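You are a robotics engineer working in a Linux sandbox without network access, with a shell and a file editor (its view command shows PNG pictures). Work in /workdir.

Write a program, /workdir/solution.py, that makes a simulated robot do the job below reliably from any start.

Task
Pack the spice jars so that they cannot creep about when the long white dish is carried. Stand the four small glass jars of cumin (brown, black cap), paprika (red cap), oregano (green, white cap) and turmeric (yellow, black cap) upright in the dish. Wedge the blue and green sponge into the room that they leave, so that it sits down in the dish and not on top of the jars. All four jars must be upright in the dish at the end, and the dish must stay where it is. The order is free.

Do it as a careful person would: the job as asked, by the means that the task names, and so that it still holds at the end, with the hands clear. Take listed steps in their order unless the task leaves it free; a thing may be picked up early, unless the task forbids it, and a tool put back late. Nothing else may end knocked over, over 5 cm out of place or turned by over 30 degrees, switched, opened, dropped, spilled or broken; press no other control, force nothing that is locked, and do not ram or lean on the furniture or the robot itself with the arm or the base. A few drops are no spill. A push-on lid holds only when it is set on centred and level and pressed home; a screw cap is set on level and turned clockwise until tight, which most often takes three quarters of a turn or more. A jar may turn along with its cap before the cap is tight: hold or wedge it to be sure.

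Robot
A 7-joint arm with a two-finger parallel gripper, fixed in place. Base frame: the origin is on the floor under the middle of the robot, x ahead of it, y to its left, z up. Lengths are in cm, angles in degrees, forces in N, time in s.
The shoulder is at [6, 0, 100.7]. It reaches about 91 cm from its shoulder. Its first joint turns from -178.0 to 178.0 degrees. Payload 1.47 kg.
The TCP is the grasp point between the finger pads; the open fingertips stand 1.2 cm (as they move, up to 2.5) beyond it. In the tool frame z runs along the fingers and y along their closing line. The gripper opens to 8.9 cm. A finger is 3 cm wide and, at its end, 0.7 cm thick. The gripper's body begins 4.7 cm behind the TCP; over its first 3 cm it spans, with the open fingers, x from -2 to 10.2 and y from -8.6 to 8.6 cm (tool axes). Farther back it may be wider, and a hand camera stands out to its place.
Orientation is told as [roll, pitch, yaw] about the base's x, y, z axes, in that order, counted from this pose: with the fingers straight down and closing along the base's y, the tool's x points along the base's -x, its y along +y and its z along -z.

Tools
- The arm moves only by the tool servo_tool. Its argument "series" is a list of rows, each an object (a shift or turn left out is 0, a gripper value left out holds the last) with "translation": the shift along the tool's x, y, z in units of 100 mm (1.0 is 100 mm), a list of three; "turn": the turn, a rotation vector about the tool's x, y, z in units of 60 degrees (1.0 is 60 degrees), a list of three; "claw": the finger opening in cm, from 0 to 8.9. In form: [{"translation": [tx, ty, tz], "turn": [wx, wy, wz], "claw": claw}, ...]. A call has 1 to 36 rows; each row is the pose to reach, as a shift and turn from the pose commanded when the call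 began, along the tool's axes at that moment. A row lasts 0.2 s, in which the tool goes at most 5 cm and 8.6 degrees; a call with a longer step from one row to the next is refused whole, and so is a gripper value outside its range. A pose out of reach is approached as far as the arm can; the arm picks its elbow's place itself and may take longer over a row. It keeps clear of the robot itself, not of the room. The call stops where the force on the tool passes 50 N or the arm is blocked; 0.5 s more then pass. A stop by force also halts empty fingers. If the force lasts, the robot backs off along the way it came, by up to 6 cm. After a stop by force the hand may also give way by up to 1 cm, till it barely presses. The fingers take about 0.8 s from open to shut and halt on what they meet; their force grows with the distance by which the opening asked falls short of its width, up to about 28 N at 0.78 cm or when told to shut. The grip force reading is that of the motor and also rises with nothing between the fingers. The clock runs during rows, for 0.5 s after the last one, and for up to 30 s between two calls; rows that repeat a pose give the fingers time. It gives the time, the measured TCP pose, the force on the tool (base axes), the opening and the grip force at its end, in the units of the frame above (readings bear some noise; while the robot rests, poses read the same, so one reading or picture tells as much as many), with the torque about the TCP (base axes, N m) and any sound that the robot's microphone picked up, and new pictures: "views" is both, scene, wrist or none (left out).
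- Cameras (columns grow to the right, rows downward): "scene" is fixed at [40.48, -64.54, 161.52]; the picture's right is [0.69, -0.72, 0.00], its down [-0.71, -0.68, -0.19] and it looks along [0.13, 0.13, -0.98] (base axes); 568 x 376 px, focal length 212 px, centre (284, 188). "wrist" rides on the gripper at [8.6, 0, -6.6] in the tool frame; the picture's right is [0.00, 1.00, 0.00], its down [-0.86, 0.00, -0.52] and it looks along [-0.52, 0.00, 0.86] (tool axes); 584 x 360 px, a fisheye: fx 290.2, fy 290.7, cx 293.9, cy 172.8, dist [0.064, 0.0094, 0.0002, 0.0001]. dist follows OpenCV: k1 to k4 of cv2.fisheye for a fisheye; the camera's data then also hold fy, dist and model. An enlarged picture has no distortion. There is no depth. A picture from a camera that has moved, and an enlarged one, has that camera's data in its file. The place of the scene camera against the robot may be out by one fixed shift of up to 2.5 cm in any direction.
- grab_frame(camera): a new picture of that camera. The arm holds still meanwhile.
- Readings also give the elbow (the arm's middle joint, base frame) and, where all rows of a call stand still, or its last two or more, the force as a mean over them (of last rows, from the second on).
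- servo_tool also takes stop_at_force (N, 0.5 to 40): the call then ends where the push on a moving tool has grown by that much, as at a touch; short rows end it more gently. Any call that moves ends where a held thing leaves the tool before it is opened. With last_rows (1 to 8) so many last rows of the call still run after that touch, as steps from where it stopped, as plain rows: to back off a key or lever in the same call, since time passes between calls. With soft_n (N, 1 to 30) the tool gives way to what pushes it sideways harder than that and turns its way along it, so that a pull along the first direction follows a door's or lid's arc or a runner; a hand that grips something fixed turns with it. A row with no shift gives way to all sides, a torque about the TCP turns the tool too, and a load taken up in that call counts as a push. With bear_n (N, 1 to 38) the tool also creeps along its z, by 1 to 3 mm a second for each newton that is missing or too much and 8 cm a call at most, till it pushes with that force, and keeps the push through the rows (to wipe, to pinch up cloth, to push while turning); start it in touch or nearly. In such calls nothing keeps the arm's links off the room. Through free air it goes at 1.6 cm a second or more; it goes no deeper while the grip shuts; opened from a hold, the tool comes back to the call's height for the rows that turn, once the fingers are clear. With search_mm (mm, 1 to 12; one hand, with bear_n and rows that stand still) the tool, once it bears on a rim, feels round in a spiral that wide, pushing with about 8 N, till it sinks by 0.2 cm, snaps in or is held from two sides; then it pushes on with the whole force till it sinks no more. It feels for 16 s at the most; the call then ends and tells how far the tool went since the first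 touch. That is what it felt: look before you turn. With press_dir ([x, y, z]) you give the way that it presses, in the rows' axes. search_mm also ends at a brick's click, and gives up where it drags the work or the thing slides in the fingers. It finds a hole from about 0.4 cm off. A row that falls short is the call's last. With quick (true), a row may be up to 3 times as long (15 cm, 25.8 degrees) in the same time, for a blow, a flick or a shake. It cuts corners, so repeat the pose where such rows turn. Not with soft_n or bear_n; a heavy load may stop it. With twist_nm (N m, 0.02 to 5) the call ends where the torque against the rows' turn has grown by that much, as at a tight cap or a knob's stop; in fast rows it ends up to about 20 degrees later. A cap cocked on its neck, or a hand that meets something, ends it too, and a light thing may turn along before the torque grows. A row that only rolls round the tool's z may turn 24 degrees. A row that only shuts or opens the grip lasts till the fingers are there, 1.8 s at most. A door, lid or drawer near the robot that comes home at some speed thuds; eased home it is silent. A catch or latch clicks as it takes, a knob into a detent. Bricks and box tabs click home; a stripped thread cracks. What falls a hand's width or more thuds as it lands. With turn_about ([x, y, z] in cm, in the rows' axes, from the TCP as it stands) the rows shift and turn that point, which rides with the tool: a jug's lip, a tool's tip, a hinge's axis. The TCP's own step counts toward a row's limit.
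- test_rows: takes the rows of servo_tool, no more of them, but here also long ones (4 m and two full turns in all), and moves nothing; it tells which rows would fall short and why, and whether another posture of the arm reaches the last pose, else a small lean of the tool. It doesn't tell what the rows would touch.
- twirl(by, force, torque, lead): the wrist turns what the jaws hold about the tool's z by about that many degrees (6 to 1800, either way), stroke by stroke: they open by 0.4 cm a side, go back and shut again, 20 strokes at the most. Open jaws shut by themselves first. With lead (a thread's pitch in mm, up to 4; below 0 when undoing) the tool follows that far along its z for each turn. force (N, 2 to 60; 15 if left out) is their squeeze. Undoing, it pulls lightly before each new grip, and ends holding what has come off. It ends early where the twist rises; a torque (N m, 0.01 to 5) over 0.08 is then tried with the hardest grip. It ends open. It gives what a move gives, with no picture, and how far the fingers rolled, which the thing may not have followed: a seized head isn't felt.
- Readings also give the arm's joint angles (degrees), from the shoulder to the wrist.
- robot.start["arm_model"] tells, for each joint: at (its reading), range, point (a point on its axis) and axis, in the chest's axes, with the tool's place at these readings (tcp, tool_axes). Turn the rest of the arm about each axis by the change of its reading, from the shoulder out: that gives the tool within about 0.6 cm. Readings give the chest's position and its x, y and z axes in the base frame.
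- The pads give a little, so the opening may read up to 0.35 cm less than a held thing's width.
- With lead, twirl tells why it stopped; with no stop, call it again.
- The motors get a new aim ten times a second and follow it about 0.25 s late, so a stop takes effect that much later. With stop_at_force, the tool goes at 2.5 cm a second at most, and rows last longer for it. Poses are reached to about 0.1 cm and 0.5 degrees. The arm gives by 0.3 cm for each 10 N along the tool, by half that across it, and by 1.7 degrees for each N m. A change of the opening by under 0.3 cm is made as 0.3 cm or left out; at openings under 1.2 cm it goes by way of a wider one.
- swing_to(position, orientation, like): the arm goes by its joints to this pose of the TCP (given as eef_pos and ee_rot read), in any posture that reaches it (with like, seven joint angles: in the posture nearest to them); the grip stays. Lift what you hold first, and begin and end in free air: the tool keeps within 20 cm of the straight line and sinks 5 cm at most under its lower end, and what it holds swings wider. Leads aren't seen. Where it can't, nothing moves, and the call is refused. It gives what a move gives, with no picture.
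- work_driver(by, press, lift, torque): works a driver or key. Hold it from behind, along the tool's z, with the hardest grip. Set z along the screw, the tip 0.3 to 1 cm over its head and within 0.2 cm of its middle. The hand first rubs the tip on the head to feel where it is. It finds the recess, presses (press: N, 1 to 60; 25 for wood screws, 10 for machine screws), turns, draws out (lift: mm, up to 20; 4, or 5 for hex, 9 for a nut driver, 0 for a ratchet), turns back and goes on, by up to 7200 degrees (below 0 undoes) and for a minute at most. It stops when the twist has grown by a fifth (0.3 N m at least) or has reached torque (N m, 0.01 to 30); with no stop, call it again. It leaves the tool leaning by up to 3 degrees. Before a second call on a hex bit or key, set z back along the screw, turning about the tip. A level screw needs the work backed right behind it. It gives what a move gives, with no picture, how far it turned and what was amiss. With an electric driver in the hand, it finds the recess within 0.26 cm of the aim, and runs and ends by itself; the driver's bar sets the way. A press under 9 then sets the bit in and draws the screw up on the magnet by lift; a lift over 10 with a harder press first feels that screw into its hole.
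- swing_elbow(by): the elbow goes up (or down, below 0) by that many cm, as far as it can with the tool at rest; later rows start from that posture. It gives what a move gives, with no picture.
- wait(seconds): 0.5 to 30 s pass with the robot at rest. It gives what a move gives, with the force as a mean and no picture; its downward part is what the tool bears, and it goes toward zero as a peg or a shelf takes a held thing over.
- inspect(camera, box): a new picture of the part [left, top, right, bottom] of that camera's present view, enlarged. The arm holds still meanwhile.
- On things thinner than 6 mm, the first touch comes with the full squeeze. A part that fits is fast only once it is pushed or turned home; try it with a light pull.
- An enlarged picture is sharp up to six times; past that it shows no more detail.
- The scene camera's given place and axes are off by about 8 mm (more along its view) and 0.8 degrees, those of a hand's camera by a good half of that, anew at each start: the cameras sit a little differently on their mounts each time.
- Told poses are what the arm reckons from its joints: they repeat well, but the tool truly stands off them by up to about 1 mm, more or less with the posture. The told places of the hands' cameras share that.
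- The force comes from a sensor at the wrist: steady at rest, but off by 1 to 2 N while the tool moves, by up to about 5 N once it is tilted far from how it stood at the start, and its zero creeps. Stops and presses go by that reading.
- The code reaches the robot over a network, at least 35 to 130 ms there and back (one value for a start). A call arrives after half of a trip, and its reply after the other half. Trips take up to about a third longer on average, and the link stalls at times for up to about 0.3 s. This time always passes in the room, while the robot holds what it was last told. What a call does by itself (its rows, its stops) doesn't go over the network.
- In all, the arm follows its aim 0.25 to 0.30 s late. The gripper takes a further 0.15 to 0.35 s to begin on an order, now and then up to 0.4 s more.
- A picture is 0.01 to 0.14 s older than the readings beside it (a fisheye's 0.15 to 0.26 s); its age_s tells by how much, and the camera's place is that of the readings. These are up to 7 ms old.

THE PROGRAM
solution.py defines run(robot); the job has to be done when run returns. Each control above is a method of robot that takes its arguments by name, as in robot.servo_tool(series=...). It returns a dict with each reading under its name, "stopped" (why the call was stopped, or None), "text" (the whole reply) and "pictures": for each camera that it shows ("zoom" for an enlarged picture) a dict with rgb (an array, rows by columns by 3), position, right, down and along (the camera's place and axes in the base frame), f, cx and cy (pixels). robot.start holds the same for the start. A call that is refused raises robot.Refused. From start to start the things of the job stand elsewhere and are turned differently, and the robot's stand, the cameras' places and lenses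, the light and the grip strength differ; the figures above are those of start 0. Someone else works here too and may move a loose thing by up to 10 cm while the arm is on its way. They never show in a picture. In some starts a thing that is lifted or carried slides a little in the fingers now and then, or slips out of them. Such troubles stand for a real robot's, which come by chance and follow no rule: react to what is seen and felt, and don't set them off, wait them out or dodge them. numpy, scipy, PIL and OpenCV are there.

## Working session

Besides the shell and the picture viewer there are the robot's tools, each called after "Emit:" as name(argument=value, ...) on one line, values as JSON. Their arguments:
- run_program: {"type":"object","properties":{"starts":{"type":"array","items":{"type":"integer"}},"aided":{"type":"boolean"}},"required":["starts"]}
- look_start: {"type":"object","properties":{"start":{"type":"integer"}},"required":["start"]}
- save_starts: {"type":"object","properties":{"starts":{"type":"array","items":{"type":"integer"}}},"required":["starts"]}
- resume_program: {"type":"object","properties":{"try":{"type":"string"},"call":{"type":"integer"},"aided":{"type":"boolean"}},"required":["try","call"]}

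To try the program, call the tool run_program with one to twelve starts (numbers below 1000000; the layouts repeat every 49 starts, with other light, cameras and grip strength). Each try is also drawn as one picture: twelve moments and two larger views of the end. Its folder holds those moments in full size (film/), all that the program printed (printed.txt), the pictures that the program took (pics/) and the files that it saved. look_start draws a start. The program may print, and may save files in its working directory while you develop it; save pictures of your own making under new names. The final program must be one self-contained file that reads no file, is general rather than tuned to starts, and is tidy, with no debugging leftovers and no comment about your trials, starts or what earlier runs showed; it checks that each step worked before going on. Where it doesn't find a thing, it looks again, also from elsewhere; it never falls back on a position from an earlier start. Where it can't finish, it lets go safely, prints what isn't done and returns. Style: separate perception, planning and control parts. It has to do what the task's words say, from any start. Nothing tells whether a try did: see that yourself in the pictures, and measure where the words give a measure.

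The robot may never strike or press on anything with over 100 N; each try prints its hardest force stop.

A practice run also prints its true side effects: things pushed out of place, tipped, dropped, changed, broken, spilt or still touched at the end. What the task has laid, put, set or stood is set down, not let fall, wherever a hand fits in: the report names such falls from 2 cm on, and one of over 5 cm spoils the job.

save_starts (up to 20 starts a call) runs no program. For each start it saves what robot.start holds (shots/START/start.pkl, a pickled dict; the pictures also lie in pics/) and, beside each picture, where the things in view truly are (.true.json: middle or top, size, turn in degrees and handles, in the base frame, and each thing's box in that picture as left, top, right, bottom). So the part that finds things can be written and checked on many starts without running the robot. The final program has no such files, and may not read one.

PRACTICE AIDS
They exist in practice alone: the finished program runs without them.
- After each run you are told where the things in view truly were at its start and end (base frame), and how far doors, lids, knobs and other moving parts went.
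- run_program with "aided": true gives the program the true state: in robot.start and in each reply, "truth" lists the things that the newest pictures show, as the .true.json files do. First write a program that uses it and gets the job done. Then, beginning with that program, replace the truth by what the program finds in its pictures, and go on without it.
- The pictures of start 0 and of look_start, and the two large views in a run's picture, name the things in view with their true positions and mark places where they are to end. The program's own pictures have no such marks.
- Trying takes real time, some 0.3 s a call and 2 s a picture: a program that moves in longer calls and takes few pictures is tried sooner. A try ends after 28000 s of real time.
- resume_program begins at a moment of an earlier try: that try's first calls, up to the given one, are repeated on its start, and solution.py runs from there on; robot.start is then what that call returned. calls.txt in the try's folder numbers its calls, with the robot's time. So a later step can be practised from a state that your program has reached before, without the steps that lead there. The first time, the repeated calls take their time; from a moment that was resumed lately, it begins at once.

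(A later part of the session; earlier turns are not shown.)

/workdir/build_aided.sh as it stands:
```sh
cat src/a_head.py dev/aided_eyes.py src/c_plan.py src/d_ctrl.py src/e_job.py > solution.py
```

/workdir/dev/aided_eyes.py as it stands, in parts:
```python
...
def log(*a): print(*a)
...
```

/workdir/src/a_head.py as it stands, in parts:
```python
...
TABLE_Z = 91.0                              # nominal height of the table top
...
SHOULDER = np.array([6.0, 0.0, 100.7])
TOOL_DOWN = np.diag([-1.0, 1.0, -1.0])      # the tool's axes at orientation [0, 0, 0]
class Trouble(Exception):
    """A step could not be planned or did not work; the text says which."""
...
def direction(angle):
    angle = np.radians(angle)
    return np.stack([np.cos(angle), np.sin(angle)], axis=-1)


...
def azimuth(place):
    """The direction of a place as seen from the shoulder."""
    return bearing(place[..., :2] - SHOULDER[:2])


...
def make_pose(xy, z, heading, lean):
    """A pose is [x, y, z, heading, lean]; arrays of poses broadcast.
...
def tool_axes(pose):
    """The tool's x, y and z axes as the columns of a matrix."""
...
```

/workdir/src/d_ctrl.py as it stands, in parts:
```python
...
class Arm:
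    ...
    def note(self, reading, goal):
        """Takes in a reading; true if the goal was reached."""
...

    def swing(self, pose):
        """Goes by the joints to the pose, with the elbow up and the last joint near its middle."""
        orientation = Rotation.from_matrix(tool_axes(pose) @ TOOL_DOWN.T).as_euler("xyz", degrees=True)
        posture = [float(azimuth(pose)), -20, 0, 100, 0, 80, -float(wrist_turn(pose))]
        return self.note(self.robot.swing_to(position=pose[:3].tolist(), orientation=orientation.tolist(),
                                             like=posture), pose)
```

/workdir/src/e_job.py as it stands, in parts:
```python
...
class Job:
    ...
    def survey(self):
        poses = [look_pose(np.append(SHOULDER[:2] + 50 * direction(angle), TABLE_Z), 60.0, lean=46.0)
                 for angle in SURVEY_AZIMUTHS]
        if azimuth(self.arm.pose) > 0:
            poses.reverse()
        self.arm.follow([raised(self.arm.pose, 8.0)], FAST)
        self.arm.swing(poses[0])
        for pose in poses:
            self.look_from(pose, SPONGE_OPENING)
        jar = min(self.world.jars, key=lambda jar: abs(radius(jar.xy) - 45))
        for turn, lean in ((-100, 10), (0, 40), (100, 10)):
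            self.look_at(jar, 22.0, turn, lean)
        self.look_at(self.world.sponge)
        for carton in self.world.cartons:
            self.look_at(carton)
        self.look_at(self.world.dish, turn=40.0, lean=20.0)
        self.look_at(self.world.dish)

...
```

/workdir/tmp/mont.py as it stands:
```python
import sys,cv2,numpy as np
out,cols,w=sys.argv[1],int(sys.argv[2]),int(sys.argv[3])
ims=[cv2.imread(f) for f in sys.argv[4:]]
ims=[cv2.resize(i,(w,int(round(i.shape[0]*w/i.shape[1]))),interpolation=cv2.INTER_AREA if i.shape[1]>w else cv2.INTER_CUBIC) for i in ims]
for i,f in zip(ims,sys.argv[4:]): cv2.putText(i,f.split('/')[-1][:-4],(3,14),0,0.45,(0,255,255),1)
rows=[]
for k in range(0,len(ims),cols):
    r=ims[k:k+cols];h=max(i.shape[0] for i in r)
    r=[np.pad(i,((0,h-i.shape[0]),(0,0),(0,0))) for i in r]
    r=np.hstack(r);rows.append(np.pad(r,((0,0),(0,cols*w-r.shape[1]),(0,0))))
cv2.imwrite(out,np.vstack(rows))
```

Emit:
run_program(starts=[0,9,3], aided=true)

```text
start 0: the program ran to its end; ended at 1 s after 2 calls; force stops 0; side effects: none; picture: runs/009_start0/film.png
truly, at the start (base frame, cm): spice jar middle [61.4, -43.1, 96.2], turned -127.0 degrees; slice dish top [38.6, -52.3, 91.4], turned 68.0 degrees; spice jar middle [13.7, -68.2, 96.2], turned -44.0 degrees; spice jar middle [44.7, -29.2, 96.2], turned -135.0 degrees; spice jar middle [7.4, -56.3, 96.2], turned 51.0 degrees; sponge middle [16.8, -45.6, 92.6]; dish of apple slices middle [38.6, -52.3, 91.8], turned 68.0 degrees; lid middle [44.7, -29.2, 100.8], turned -135.0 degrees; lid middle [61.4, -43.1, 100.8], turned -127.0 degrees
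truly, at the end (base frame, cm): spice jar middle [61.4, -43.1, 96.2], turned -127.0 degrees; slice dish top [38.6, -52.3, 91.4], turned 68.0 degrees; spice jar middle [13.7, -68.2, 96.2], turned -44.0 degrees; spice jar middle [44.7, -29.2, 96.2], turned -135.0 degrees; spice jar middle [7.4, -56.3, 96.2], turned 51.0 degrees; sponge middle [16.8, -45.6, 92.6]; dish of apple slices middle [38.6, -52.3, 91.8], turned 68.0 degrees; lid middle [44.7, -29.2, 100.8], turned -135.0 degrees
Not done: it found no way there; nothing moved

start 9: the program ran to its end; ended at 197 s after 79 calls; force stops 0; side effects: none; picture: runs/009_start9/film.png
truly, at the start (base frame, cm): spice jar middle [48.5, 54.7, 96.2], turned -45.0 degrees; slice dish top [63.1, 41.5, 91.4], turned 63.0 degrees; spice jar middle [71.6, 15.4, 96.2], turned -136.0 degrees; spice jar middle [32.5, 40.9, 96.2], turned -52.0 degrees; spice jar middle [56.8, 7.6, 96.2], turned -130.0 degrees; sponge middle [46.7, 27.1, 92.6]; dish of apple slices middle [63.1, 41.5, 91.8], turned 63.0 degrees; lid middle [56.8, 7.6, 100.8], turned -130.0 degrees; lid middle [32.5, 40.9, 100.8], turned -52.0 degrees; lid middle [71.6, 15.4, 100.8], turned -136.0 degrees
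truly, at the end (base frame, cm): spice jar middle [69.8, 49.9, 96.6], turned -59.0 degrees; slice dish top [63.0, 41.7, 91.4], turned 63.0 degrees; spice jar middle [65.5, 52.1, 96.6], turned -144.0 degrees; spice jar middle [63.4, 48.1, 96.6], turned -92.0 degrees; spice jar middle [67.9, 45.8, 96.6], turned -87.0 degrees; sponge middle [62.7, 41.0, 93.0]; dish of apple slices middle [63.0, 41.7, 91.8], turned 63.0 degrees; lid middle [63.4, 48.1, 101.2], turned -92.0 degrees; lid middle [67.9, 45.8, 101.2], turned -87.0 degrees; lid middle [65.5, 52.1, 101.2], turned -144.0 degrees; lid middle [69.8, 49.9, 101.2], turned -59.0 degrees; tea box middle [82.4, 4.9, 94.8], turned -45.0 degrees
ch as was asked; the commanded pose now lies on the row's line, as far along as the tool got [-0.6, 0.3, 0.6]
slid [-1.0, 0.1, -1.0] [0.0, -0.13, -0.04] None
   in hand [-0.82 -0.07  2.34] tilt 0 z 96.7
lowered 0.0 stopped in row 4: the force on the tool changed by as much as was asked; the commanded pose now lies on the row's line, as far along as the tool got [-0.3, 0.1, 0.4]
   dish moved [-0.1  0.2] 0.0 jars [(-10.4, 2.3), (-8.0, -2.6), (-2.6, 2.4)]
== pack Jar [32.5 40.9 98.6 57.1 12. ] [61.2 43.6 99.  13.3 12. ]
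gripped 4.52 25.2
   in hand [-0.48 -0.09  2.47] tilt 0 z 98.6
lifted 4.52 [-0.2, -0.1, -1.2] None
   in hand [-0.56 -0.12  2.52] tilt 0 z 98.5
carried 4.52 [-0.5, 0.2, -1.2] None
lowered 0.11 stopped in row 12: the force on the tool changed by as much as was asked; the commanded pose now lies on the row's line, as far along as the tool got [-0.5, 0.0, 0.2]
slid [0.2, -0.3, -1.3] [-0.02, -0.1, -0.01] None
   in hand [-0.56 -0.09  2.51] tilt 0 z 96.7
lowered -0.01 stopped in row 4: the force on the tool changed by as much as was asked; the commanded pose now lies on the row's line, as far along as the tool got [-0.4, -0.2, 0.6]
   dish moved [-0.1  0.2] 0.0 jars [(-10.4, 2.3), (-8.0, -2.6), (-0.9, -2.6), (-2.6, 2.4)]
== wedge Slab [ 44.9  27.9  94.3 335.6  24. ] [ 62.9  39.2  94.7 456.5  24. ]
gripped 5.11 5.5
   sponge in hand [ 1.14 -0.12  2.86] yaw -0.1 top 96.3 z 94.6
lifted 5.07 [-0.2, 0.2, -0.4] None
   sponge in hand [ 1.17 -0.03  2.9 ] yaw 0.7 top 96.4 z 94.6
carried 5.07 [-0.9, -0.2, 0.3] None
lowered 0.2 stopped in row 12: the force on the tool changed by as much as was asked; the commanded pose now lies on the row's line, as far along as the tool got [-0.9, -0.2, 2.7]
slid [-0.5, -2.4, 2.5] [0.0, -0.07, -0.06] None
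MOVED spice jar [64.3 50. ] -> [65.4 52.1] 2.4 tcp [62.93, 39.12, 94.95] t 188.1
MOVED spice jar [61.1 43.7] -> [63.4 48.1] 5.0 tcp [62.93, 39.12, 94.95] t 188.1
MOVED spice jar [66.3 42.9] -> [67.9 45.8] 3.3 tcp [62.93, 39.12, 94.95] t 188.1
   sponge in hand [1.12 0.11 2.62] yaw -1.7 top 94.6 z 93.0
lowered 0.14 stopped in row 5: the force on the tool changed by as much as was asked; the commanded pose now lies on the row's line, as far along as the tool got [-0.6, -2.0, 2.9]
   dish moved [-0.1  0.2] 0.0 jars [(-10.4, 2.3), (-10.4, -2.5), (-5.9, -2.5), (-5.9, 2.5)]
   sponge [0.76 0.05] 29.6 94.6
   dish moved [-0.1  0.2] 0.0 jars [(-10.4, 2.3), (-10.4, -2.5), (-5.9, -2.5), (-5.9, 2.5)]
   sponge [0.76 0.05] 29.6 94.6

start 3: the program ran to its end; ended at 204 s after 80 calls; force stops 0; side effects: none; picture: runs/009_start3/film.png
truly, at the start (base frame, cm): spice jar middle [62.6, 4.4, 96.2], turned -174.0 degrees; slice dish top [63.3, -16.7, 91.4], turned 63.0 degrees; spice jar middle [51.3, -40.8, 96.2], turned 83.0 degrees; spice jar middle [45.8, 9.8, 96.2], turned -2.0 degrees; spice jar middle [37.4, -35.0, 96.2], turned 89.0 degrees; sponge middle [46.2, -21.7, 92.6]; dish of apple slices middle [63.3, -16.7, 91.8], turned 63.0 degrees; lid middle [45.8, 9.8, 100.8], turned -2.0 degrees; lid middle [62.6, 4.4, 100.8], turned -174.0 degrees
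truly, at the end (base frame, cm): spice jar middle [60.7, -27.3, 96.6], turned 165.0 degrees; slice dish top [63.3, -16.7, 91.4], turned 63.0 degrees; spice jar middle [56.3, -24.9, 96.6], turned 101.0 degrees; spice jar middle [63.0, -23.0, 96.6], turned -1.0 degrees; spice jar middle [58.4, -20.8, 96.6], turned -167.0 degrees; sponge middle [63.7, -15.9, 93.0]; dish of apple slices middle [63.3, -16.7, 91.8], turned 63.0 degrees; lid middle [58.4, -20.8, 101.2], turned -167.0 degrees; lid middle [63.0, -23.0, 101.2], turned -1.0 degrees; lid middle [56.3, -24.9, 101.2], turned 101.0 degrees; lid middle [60.7, -27.3, 101.2], turned 165.0 degrees; tea box middle [53.1, -54.8, 94.8], turned -90.0 degrees
49 [-0.2, -0.3, -1.5] None
   in hand [-0.08  0.01  2.94] tilt 0 z 100.0
carried 4.44 [-0.2, -0.3, -1.5] None
lowered 0.5 stopped in row 11: the force on the tool changed by as much as was asked; the commanded pose now lies on the row's line, as far along as the tool got [0.0, -0.3, 0.2]
slid [0.0, 0.0, -1.4] [-0.01, 0.0, 0.0] None
   in hand [-0.02  0.02  2.97] tilt 0 z 96.7
lowered 0.02 stopped in row 4: the force on the tool changed by as much as was asked; the commanded pose now lies on the row's line, as far along as the tool got [-0.2, 0.1, 0.3]
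   dish moved [0. 0.] 0.0 jars [(-10.6, -2.5), (-10.5, 2.5), (-5.7, 2.5)]
== pack Jar [45.8  9.8 98.6 13.8  0. ] [ 63.7 -21.5  99.   14.5   0. ]
gripped 4.44 27.9
   in hand [0.05 0.02 2.42] tilt 0 z 98.6
lifted 4.44 [0.0, 0.0, -1.4] None
   in hand [0.01 0.05 2.41] tilt 0 z 98.7
carried 4.44 [-0.3, 0.0, -1.5] None
lowered -0.04 stopped in row 13: the force on the tool changed by as much as was asked; the commanded pose now lies on the row's line, as far along as the tool got [-0.1, 0.0, 0.3]
slid [-0.2, -0.1, -1.4] [0.01, -0.02, 0.0] None
   in hand [ 0.04 -0.01  2.4 ] tilt 1 z 96.7
lowered 0.02 stopped in row 4: the force on the tool changed by as much as was asked; the commanded pose now lies on the row's line, as far along as the tool got [-0.1, -0.3, 0.0]
   dish moved [0. 0.] 0.0 jars [(-10.6, -2.5), (-10.5, 2.5), (-4.2, -2.5), (-5.7, 2.5)]
== wedge Slab [ 47.  -23.5  94.2 295.1   0. ] [ 63.4 -14.2  94.6  96.5   0. ]
gripped 5.21 5.3
   sponge in hand [-2.02 -0.01  1.98] yaw 0.3 top 96.4 z 94.7
lifted 5.16 [0.0, -0.6, -0.4] None
   sponge in hand [-2.05  0.03  1.92] yaw 0.8 top 96.4 z 94.7
carried 5.16 [-0.3, -0.1, -0.1] None
lowered 0.17 stopped in row 12: the force on the tool changed by as much as was asked; the commanded pose now lies on the row's line, as far along as the tool got [-0.1, 0.1, 1.8]
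slid [-0.2, 1.2, 1.0] [0.03, 0.0, -0.03] None
MOVED spice jar [ 63.6 -21.6] -> [ 63. -23.] 1.5 tcp [63.38, -14.06, 94.91] t 193.4
   sponge in hand [-1.94 -0.09  1.91] yaw -0.8 top 94.7 z 93.0
lowered 0.06 stopped in row 5: the force on the tool changed by as much as was asked; the commanded pose now lies on the row's line, as far along as the tool got [-0.6, 0.9, 3.1]
   dish moved [0. 0.] 0.0 jars [(-10.6, -2.5), (-10.5, 2.5), (-5.7, -2.6), (-5.9, 2.5)]
   sponge [0.89 0.01] 29.9 94.6
   dish moved [0. 0.] 0.0 jars [(-10.6, -2.5), (-10.5, 2.5), (-5.7, -2.6), (-5.9, 2.5)]
   sponge [0.89 0.01] 29.9 94.6
```

```bash
cd /workdir && sed 's/stopped in row \([0-9]*\): the force.*got/touch/' runs/009_start3/printed.txt | head -50; sed 's/stopped in row \([0-9]*\): the force.*got/touch/' runs/009_start9/printed.txt | head -30; cat runs/009_start0/calls.txt; ls runs/009_start3/ runs/009_start3/pics | grep -v json | tr '\n' ' '
```

```text
layout Layout(end=1, side=1, limits=(np.float64(-10.399999999999997), np.float64(-10.399999999999999), np.float64(-5.099999999999996), np.float64(-3.899999999999997)))
== pack Jar [ 51.3 -40.8  98.6 -42.    0. ] [ 56.3 -24.9  99.  -26.4   0. ]
gripped 4.56 27.6
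   in hand [0.05 0.03 2.46] tilt 0 z 98.6
lifted 4.56 [-0.1, -0.3, -1.5] None
   in hand [0.05 0.03 2.44] tilt 0 z 98.7
carried 4.56 [-0.1, -0.4, -1.4] None
lowered 0.05 touch [-0.2, -0.3, 0.3]
slid [0.0, -0.2, -1.2] [0.02, 0.01, 0.0] None
   in hand [0.03 0.03 2.47] tilt 0 z 96.7
lowered -0.01 touch [0.0, -0.1, 0.4]
   dish moved [0. 0.] 0.0 jars [(-10.5, 2.5)]
== pack Jar [62.6  4.4 98.6  4.4  0. ] [ 60.8 -27.2  99.  -16.4   0. ]
gripped 4.6 27.8
   in hand [-0.01  0.04  2.36] tilt 0 z 98.7
lifted 4.6 [-0.1, -0.3, -1.6] None
   in hand [-0.02 -0.01  2.43] tilt 0 z 98.7
carried 4.6 [-0.1, -0.3, -1.5] None
lowered -0.02 touch [-0.2, -0.4, 0.2]
slid [0.2, -0.2, -1.5] [0.03, 0.03, 0.0] None
   in hand [-0.08 -0.01  2.38] tilt 0 z 96.8
lowered 0.0 touch [-0.3, 0.2, 0.3]
   dish moved [0. 0.] 0.0 jars [(-10.6, -2.5), (-10.5, 2.5)]
== pack Jar [ 37.4 -35.   98.6 -48.1   0. ] [ 58.4 -20.7  99.   58.4   0. ]
gripped 4.49 27.4
   in hand [-0.05  0.01  2.48] tilt 0 z 100.4
lifted 4.49 [-0.2, -0.3, -1.5] None
   in hand [-0.08  0.01  2.94] tilt 0 z 100.0
carried 4.44 [-0.2, -0.3, -1.5] None
lowered 0.5 touch [0.0, -0.3, 0.2]
slid [0.0, 0.0, -1.4] [-0.01, 0.0, 0.0] None
   in hand [-0.02  0.02  2.97] tilt 0 z 96.7
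lowered 0.02 touch [-0.2, 0.1, 0.3]
   dish moved [0. 0.] 0.0 jars [(-10.6, -2.5), (-10.5, 2.5), (-5.7, 2.5)]
== pack Jar [45.8  9.8 98.6 13.8  0. ] [ 63.7 -21.5  99.   14.5   0. ]
gripped 4.44 27.9
   in hand [0.05 0.02 2.42] tilt 0 z 98.6
lifted 4.44 [0.0, 0.0, -1.4] None
   in hand [0.01 0.05 2.41] tilt 0 z 98.7
carried 4.44 [-0.3, 0.0, -1.5] None
lowered -0.04 touch [-0.1, 0.0, 0.3]
slid [-0.2, -0.1, -1.4] [0.01, -0.02, 0.0] None
   in hand [ 0.04 -0.01  2.4 ] tilt 1 z 96.7
lowered 0.02 touch [-0.1, -0.3, 0.0]
   dish moved [0. 0.] 0.0 jars [(-10.6, -2.5), (-10.5, 2.5), (-4.2, -2.5), (-5.7, 2.5)]
== wedge Slab [ 47.  -23.5  94.2 295.1   0. ] [ 63.4 -14.2  94.6  96.5   0. ]
gripped 5.21 5.3
   sponge in hand [-2.02 -0.01  1.98] yaw 0.3 top 96.4 z 94.7
lifted 5.16 [0.0, -0.6, -0.4] None
   sponge in hand [-2.05  0.03  1.92] yaw 0.8 top 96.4 z 94.7
layout Layout(end=-1, side=1, limits=(np.float64(-10.400000000000004), np.float64(-7.399999999999999), np.float64(-1.5000000000000016), np.float64(-0.29999999999999294)))
== pack Jar [48.5 54.7 98.6 52.2 36. ] [70.1 49.7 99.  37.8 36. ]
gripped 4.52 25.1
   in hand [-1.49  0.01  1.97] tilt 0 z 98.6
lifted 4.52 [-0.6, 0.3, -1.5] None
   in hand [-1.44 -0.06  2.03] tilt 0 z 98.6
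carried 4.52 [-0.8, 0.2, -1.2] None
lowered 0.06 touch [-0.3, 0.6, 0.5]
slid [-0.6, 0.6, -1.3] [-0.06, -0.06, -0.07] None
   in hand [-1.55 -0.04  1.95] tilt 0 z 96.7
lowered -0.03 touch [-0.6, -0.1, 0.5]
   dish moved [0. 0.] 0.0 jars [(-10.4, 2.4)]
== pack Jar [71.6 15.4 98.6 13.2 30. ] [64.5 49.9 99.   5.4 30. ]
gripped 4.6 24.9
   in hand [-1.28 -0.1   2.01] tilt 0 z 98.7
lifted 4.6 [-0.8, 0.5, -1.5] None
   in hand [-1.37 -0.08  2.  ] tilt 1 z 98.7
carried 4.6 [-0.6, 0.5, -1.3] None
lowered -0.01 touch [-0.4, 0.8, 0.0]
slid [0.0, 0.2, -1.6] [-0.05, -0.09, -0.03] None
   in hand [-1.37 -0.05  1.99] tilt 1 z 96.7
lowered 0.01 touch [-0.2, 0.3, 0.6]
   dish moved [-0.1  0.2] 0.0 jars [(-10.4, 2.3), (-8.0, -2.6)]
== pack Jar [56.8  7.6 98.6  8.5 18. ] [66.5 43.  99.  50.4 18. ]
gripped 4.48 24.9
   in hand [-0.89 -0.02  2.34] tilt 0 z 98.6
lifted 4.48 [-0.7, 0.3, -1.2] None
   in hand [-0.95 -0.06  2.36] tilt 0 z 98.6
carried 4.48 [-0.2, 0.0, -0.6] None
lowered 0.05 touch [-0.6, 0.3, 0.6]
1 1.0 s servo_tool
runs/009_start3/: calls.txt film film.png pics printed.txt record.pkl solution.py  runs/009_start3/pics: 000_scene.png 000_wrist.png 003_wrist.png 005_wrist.png 006_wrist.png 007_wrist.png 009_wrist.png 010_wrist.png 012_wrist.png 013_wrist.png 015_wrist.png 016_wrist.png 018_wrist.png 019_wrist.png 021_wrist.png 023_wrist.png 026_wrist.png 027_wrist.png 031_wrist.png 036_wrist.png 037_wrist.png 039_wrist.png 040_wrist.png 043_wrist.png 044_wrist.png 048_wrist.png 053_wrist.png 055_wrist.png 056_wrist.png 057_wrist.png 060_wrist.png 061_wrist.png 066_wrist.png 071_wrist.png 072_wrist.png 074_wrist.png 075_wrist.png 078_wrist.png 079_wrist.png 083_wrist.png 088_wrist.png 089_wrist.png 090_wrist.png 092_wrist.png 094_wrist.png 096_wrist.png 099_wrist.png 104_wrist.png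 105_wrist.png 
```

View /workdir/runs/009_start9/film.png

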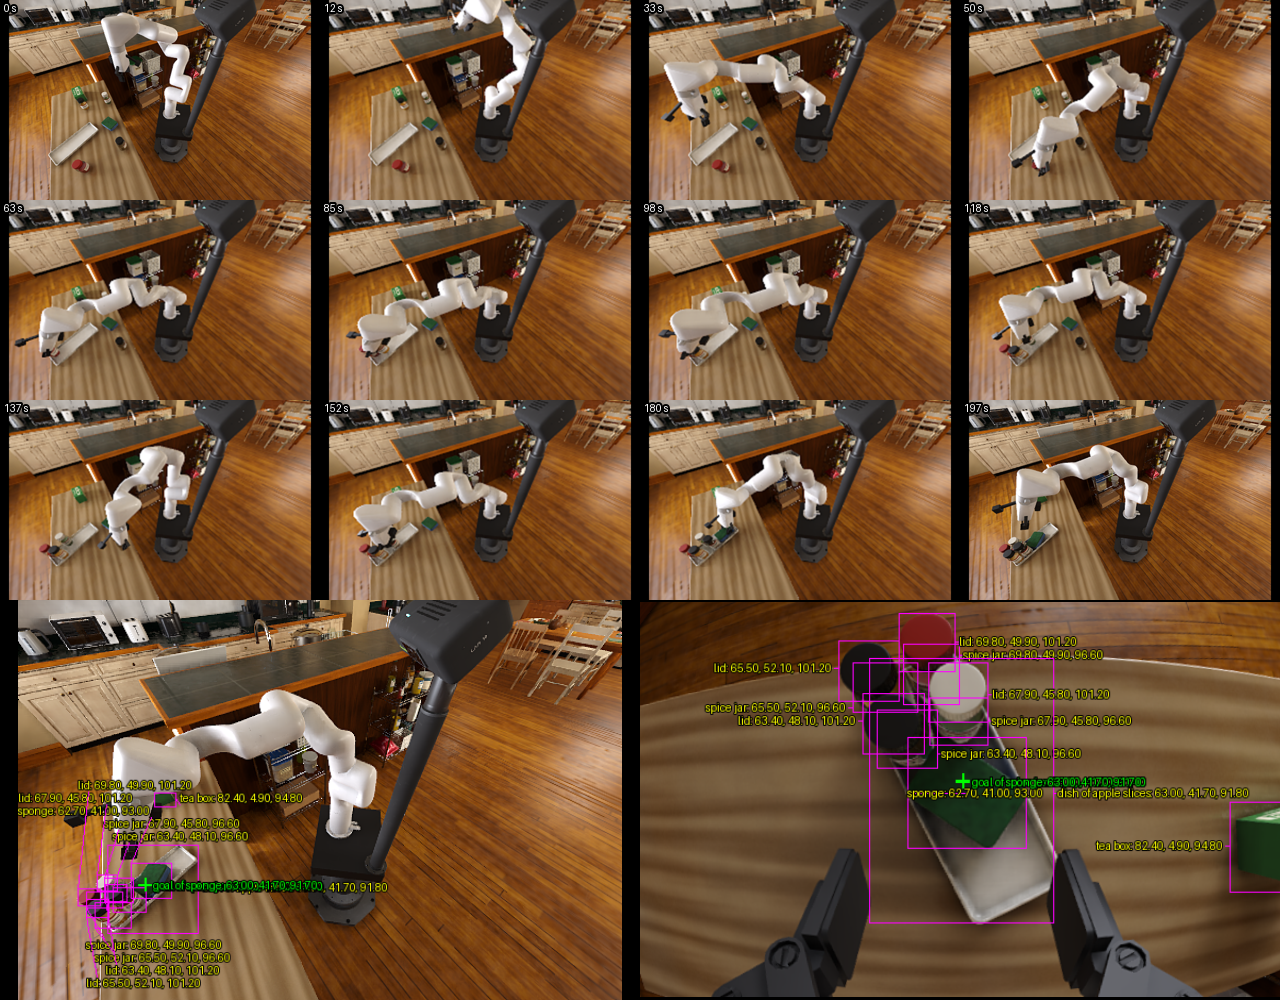

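```bash
cd /workdir && python3 tmp/mont.py tmp/m.png 4 480 $(ls runs/009_start3/pics/*_wrist.png | sed -n 2,25p)
```

```text
(no output)
```

View /workdir/tmp/m.png

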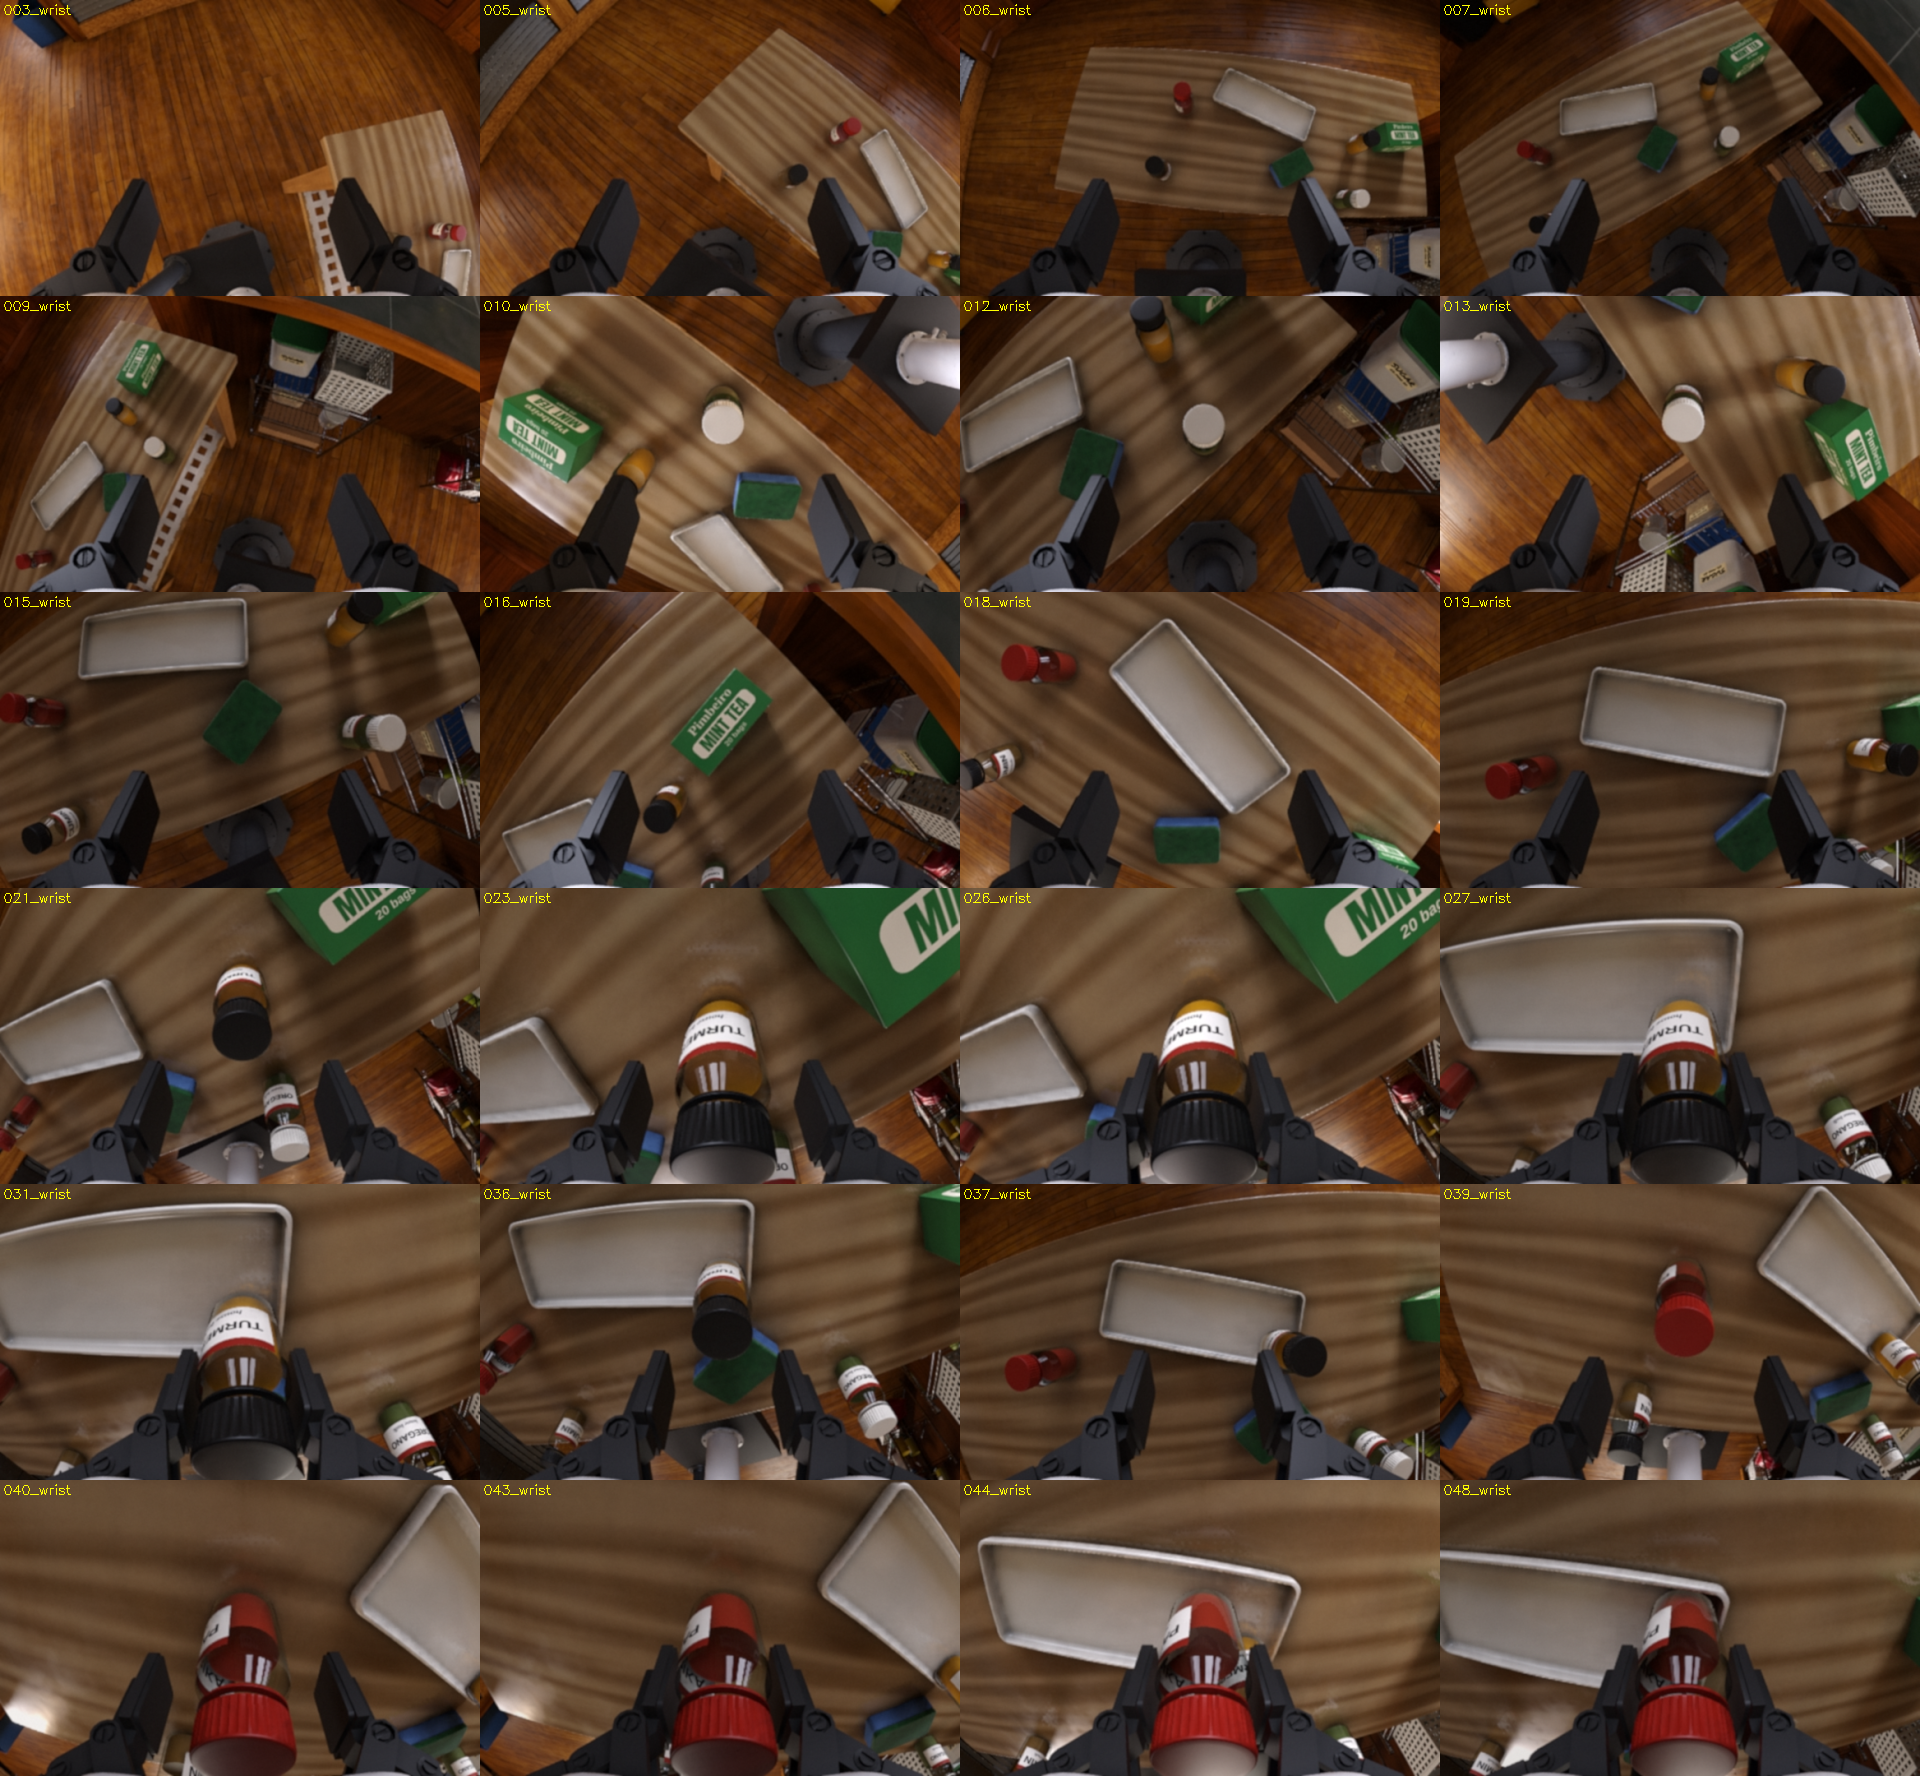

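```bash
cd /workdir && python3 - <<'E'
p='src/d_ctrl.py';s=open(p).read()
i=s.index('    def swing(self, pose):')
s=s[:i]+'''    def unwind(self, poses):
        """Swings to the first of the poses that it can, with the elbow up and the last joint near its middle."""
        for pose in poses:
            orientation = Rotation.from_matrix(tool_axes(pose) @ TOOL_DOWN.T).as_euler("xyz", degrees=True)
            try:
                reading = self.robot.swing_to(position=pose[:3].tolist(), orientation=orientation.tolist(),
                                              like=[float(azimuth(pose)), -10, 0, 100, 0, 80, 0])
            except self.robot.Refused:
                log("swing refused", pose)
                continue
            log("swung", reading["joint angles"])
            if self.note(reading, pose):
                return
        raise Trouble("the arm cannot get into its working posture")
'''
open(p,'w').write(s)
p='src/e_job.py';s=open(p).read()
s=s.replace('''        self.arm.swing(poses[0])
''','''        self.arm.unwind(ready_poses(self.arm.pose))
''')
open(p,'w').write(s)
p='src/c_plan.py';s=open(p).read()
s+='''

def ready_poses(pose):
    """Poses high over the table and near this one, with the camera facing outward."""
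    return [make_pose(SHOULDER[:2] + distance * direction(angle), TABLE_Z + height, angle, lean)
            for distance, height, lean in ((42, 34, 20), (38, 28, 0), (50, 34, 20))
            for angle in azimuth(pose) + np.array([0, -20, 20, -40, 40])]
'''
open(p,'w').write(s)
E
sh build_aided.sh && python3 -c "import solution"
```

```text
(no output)
```

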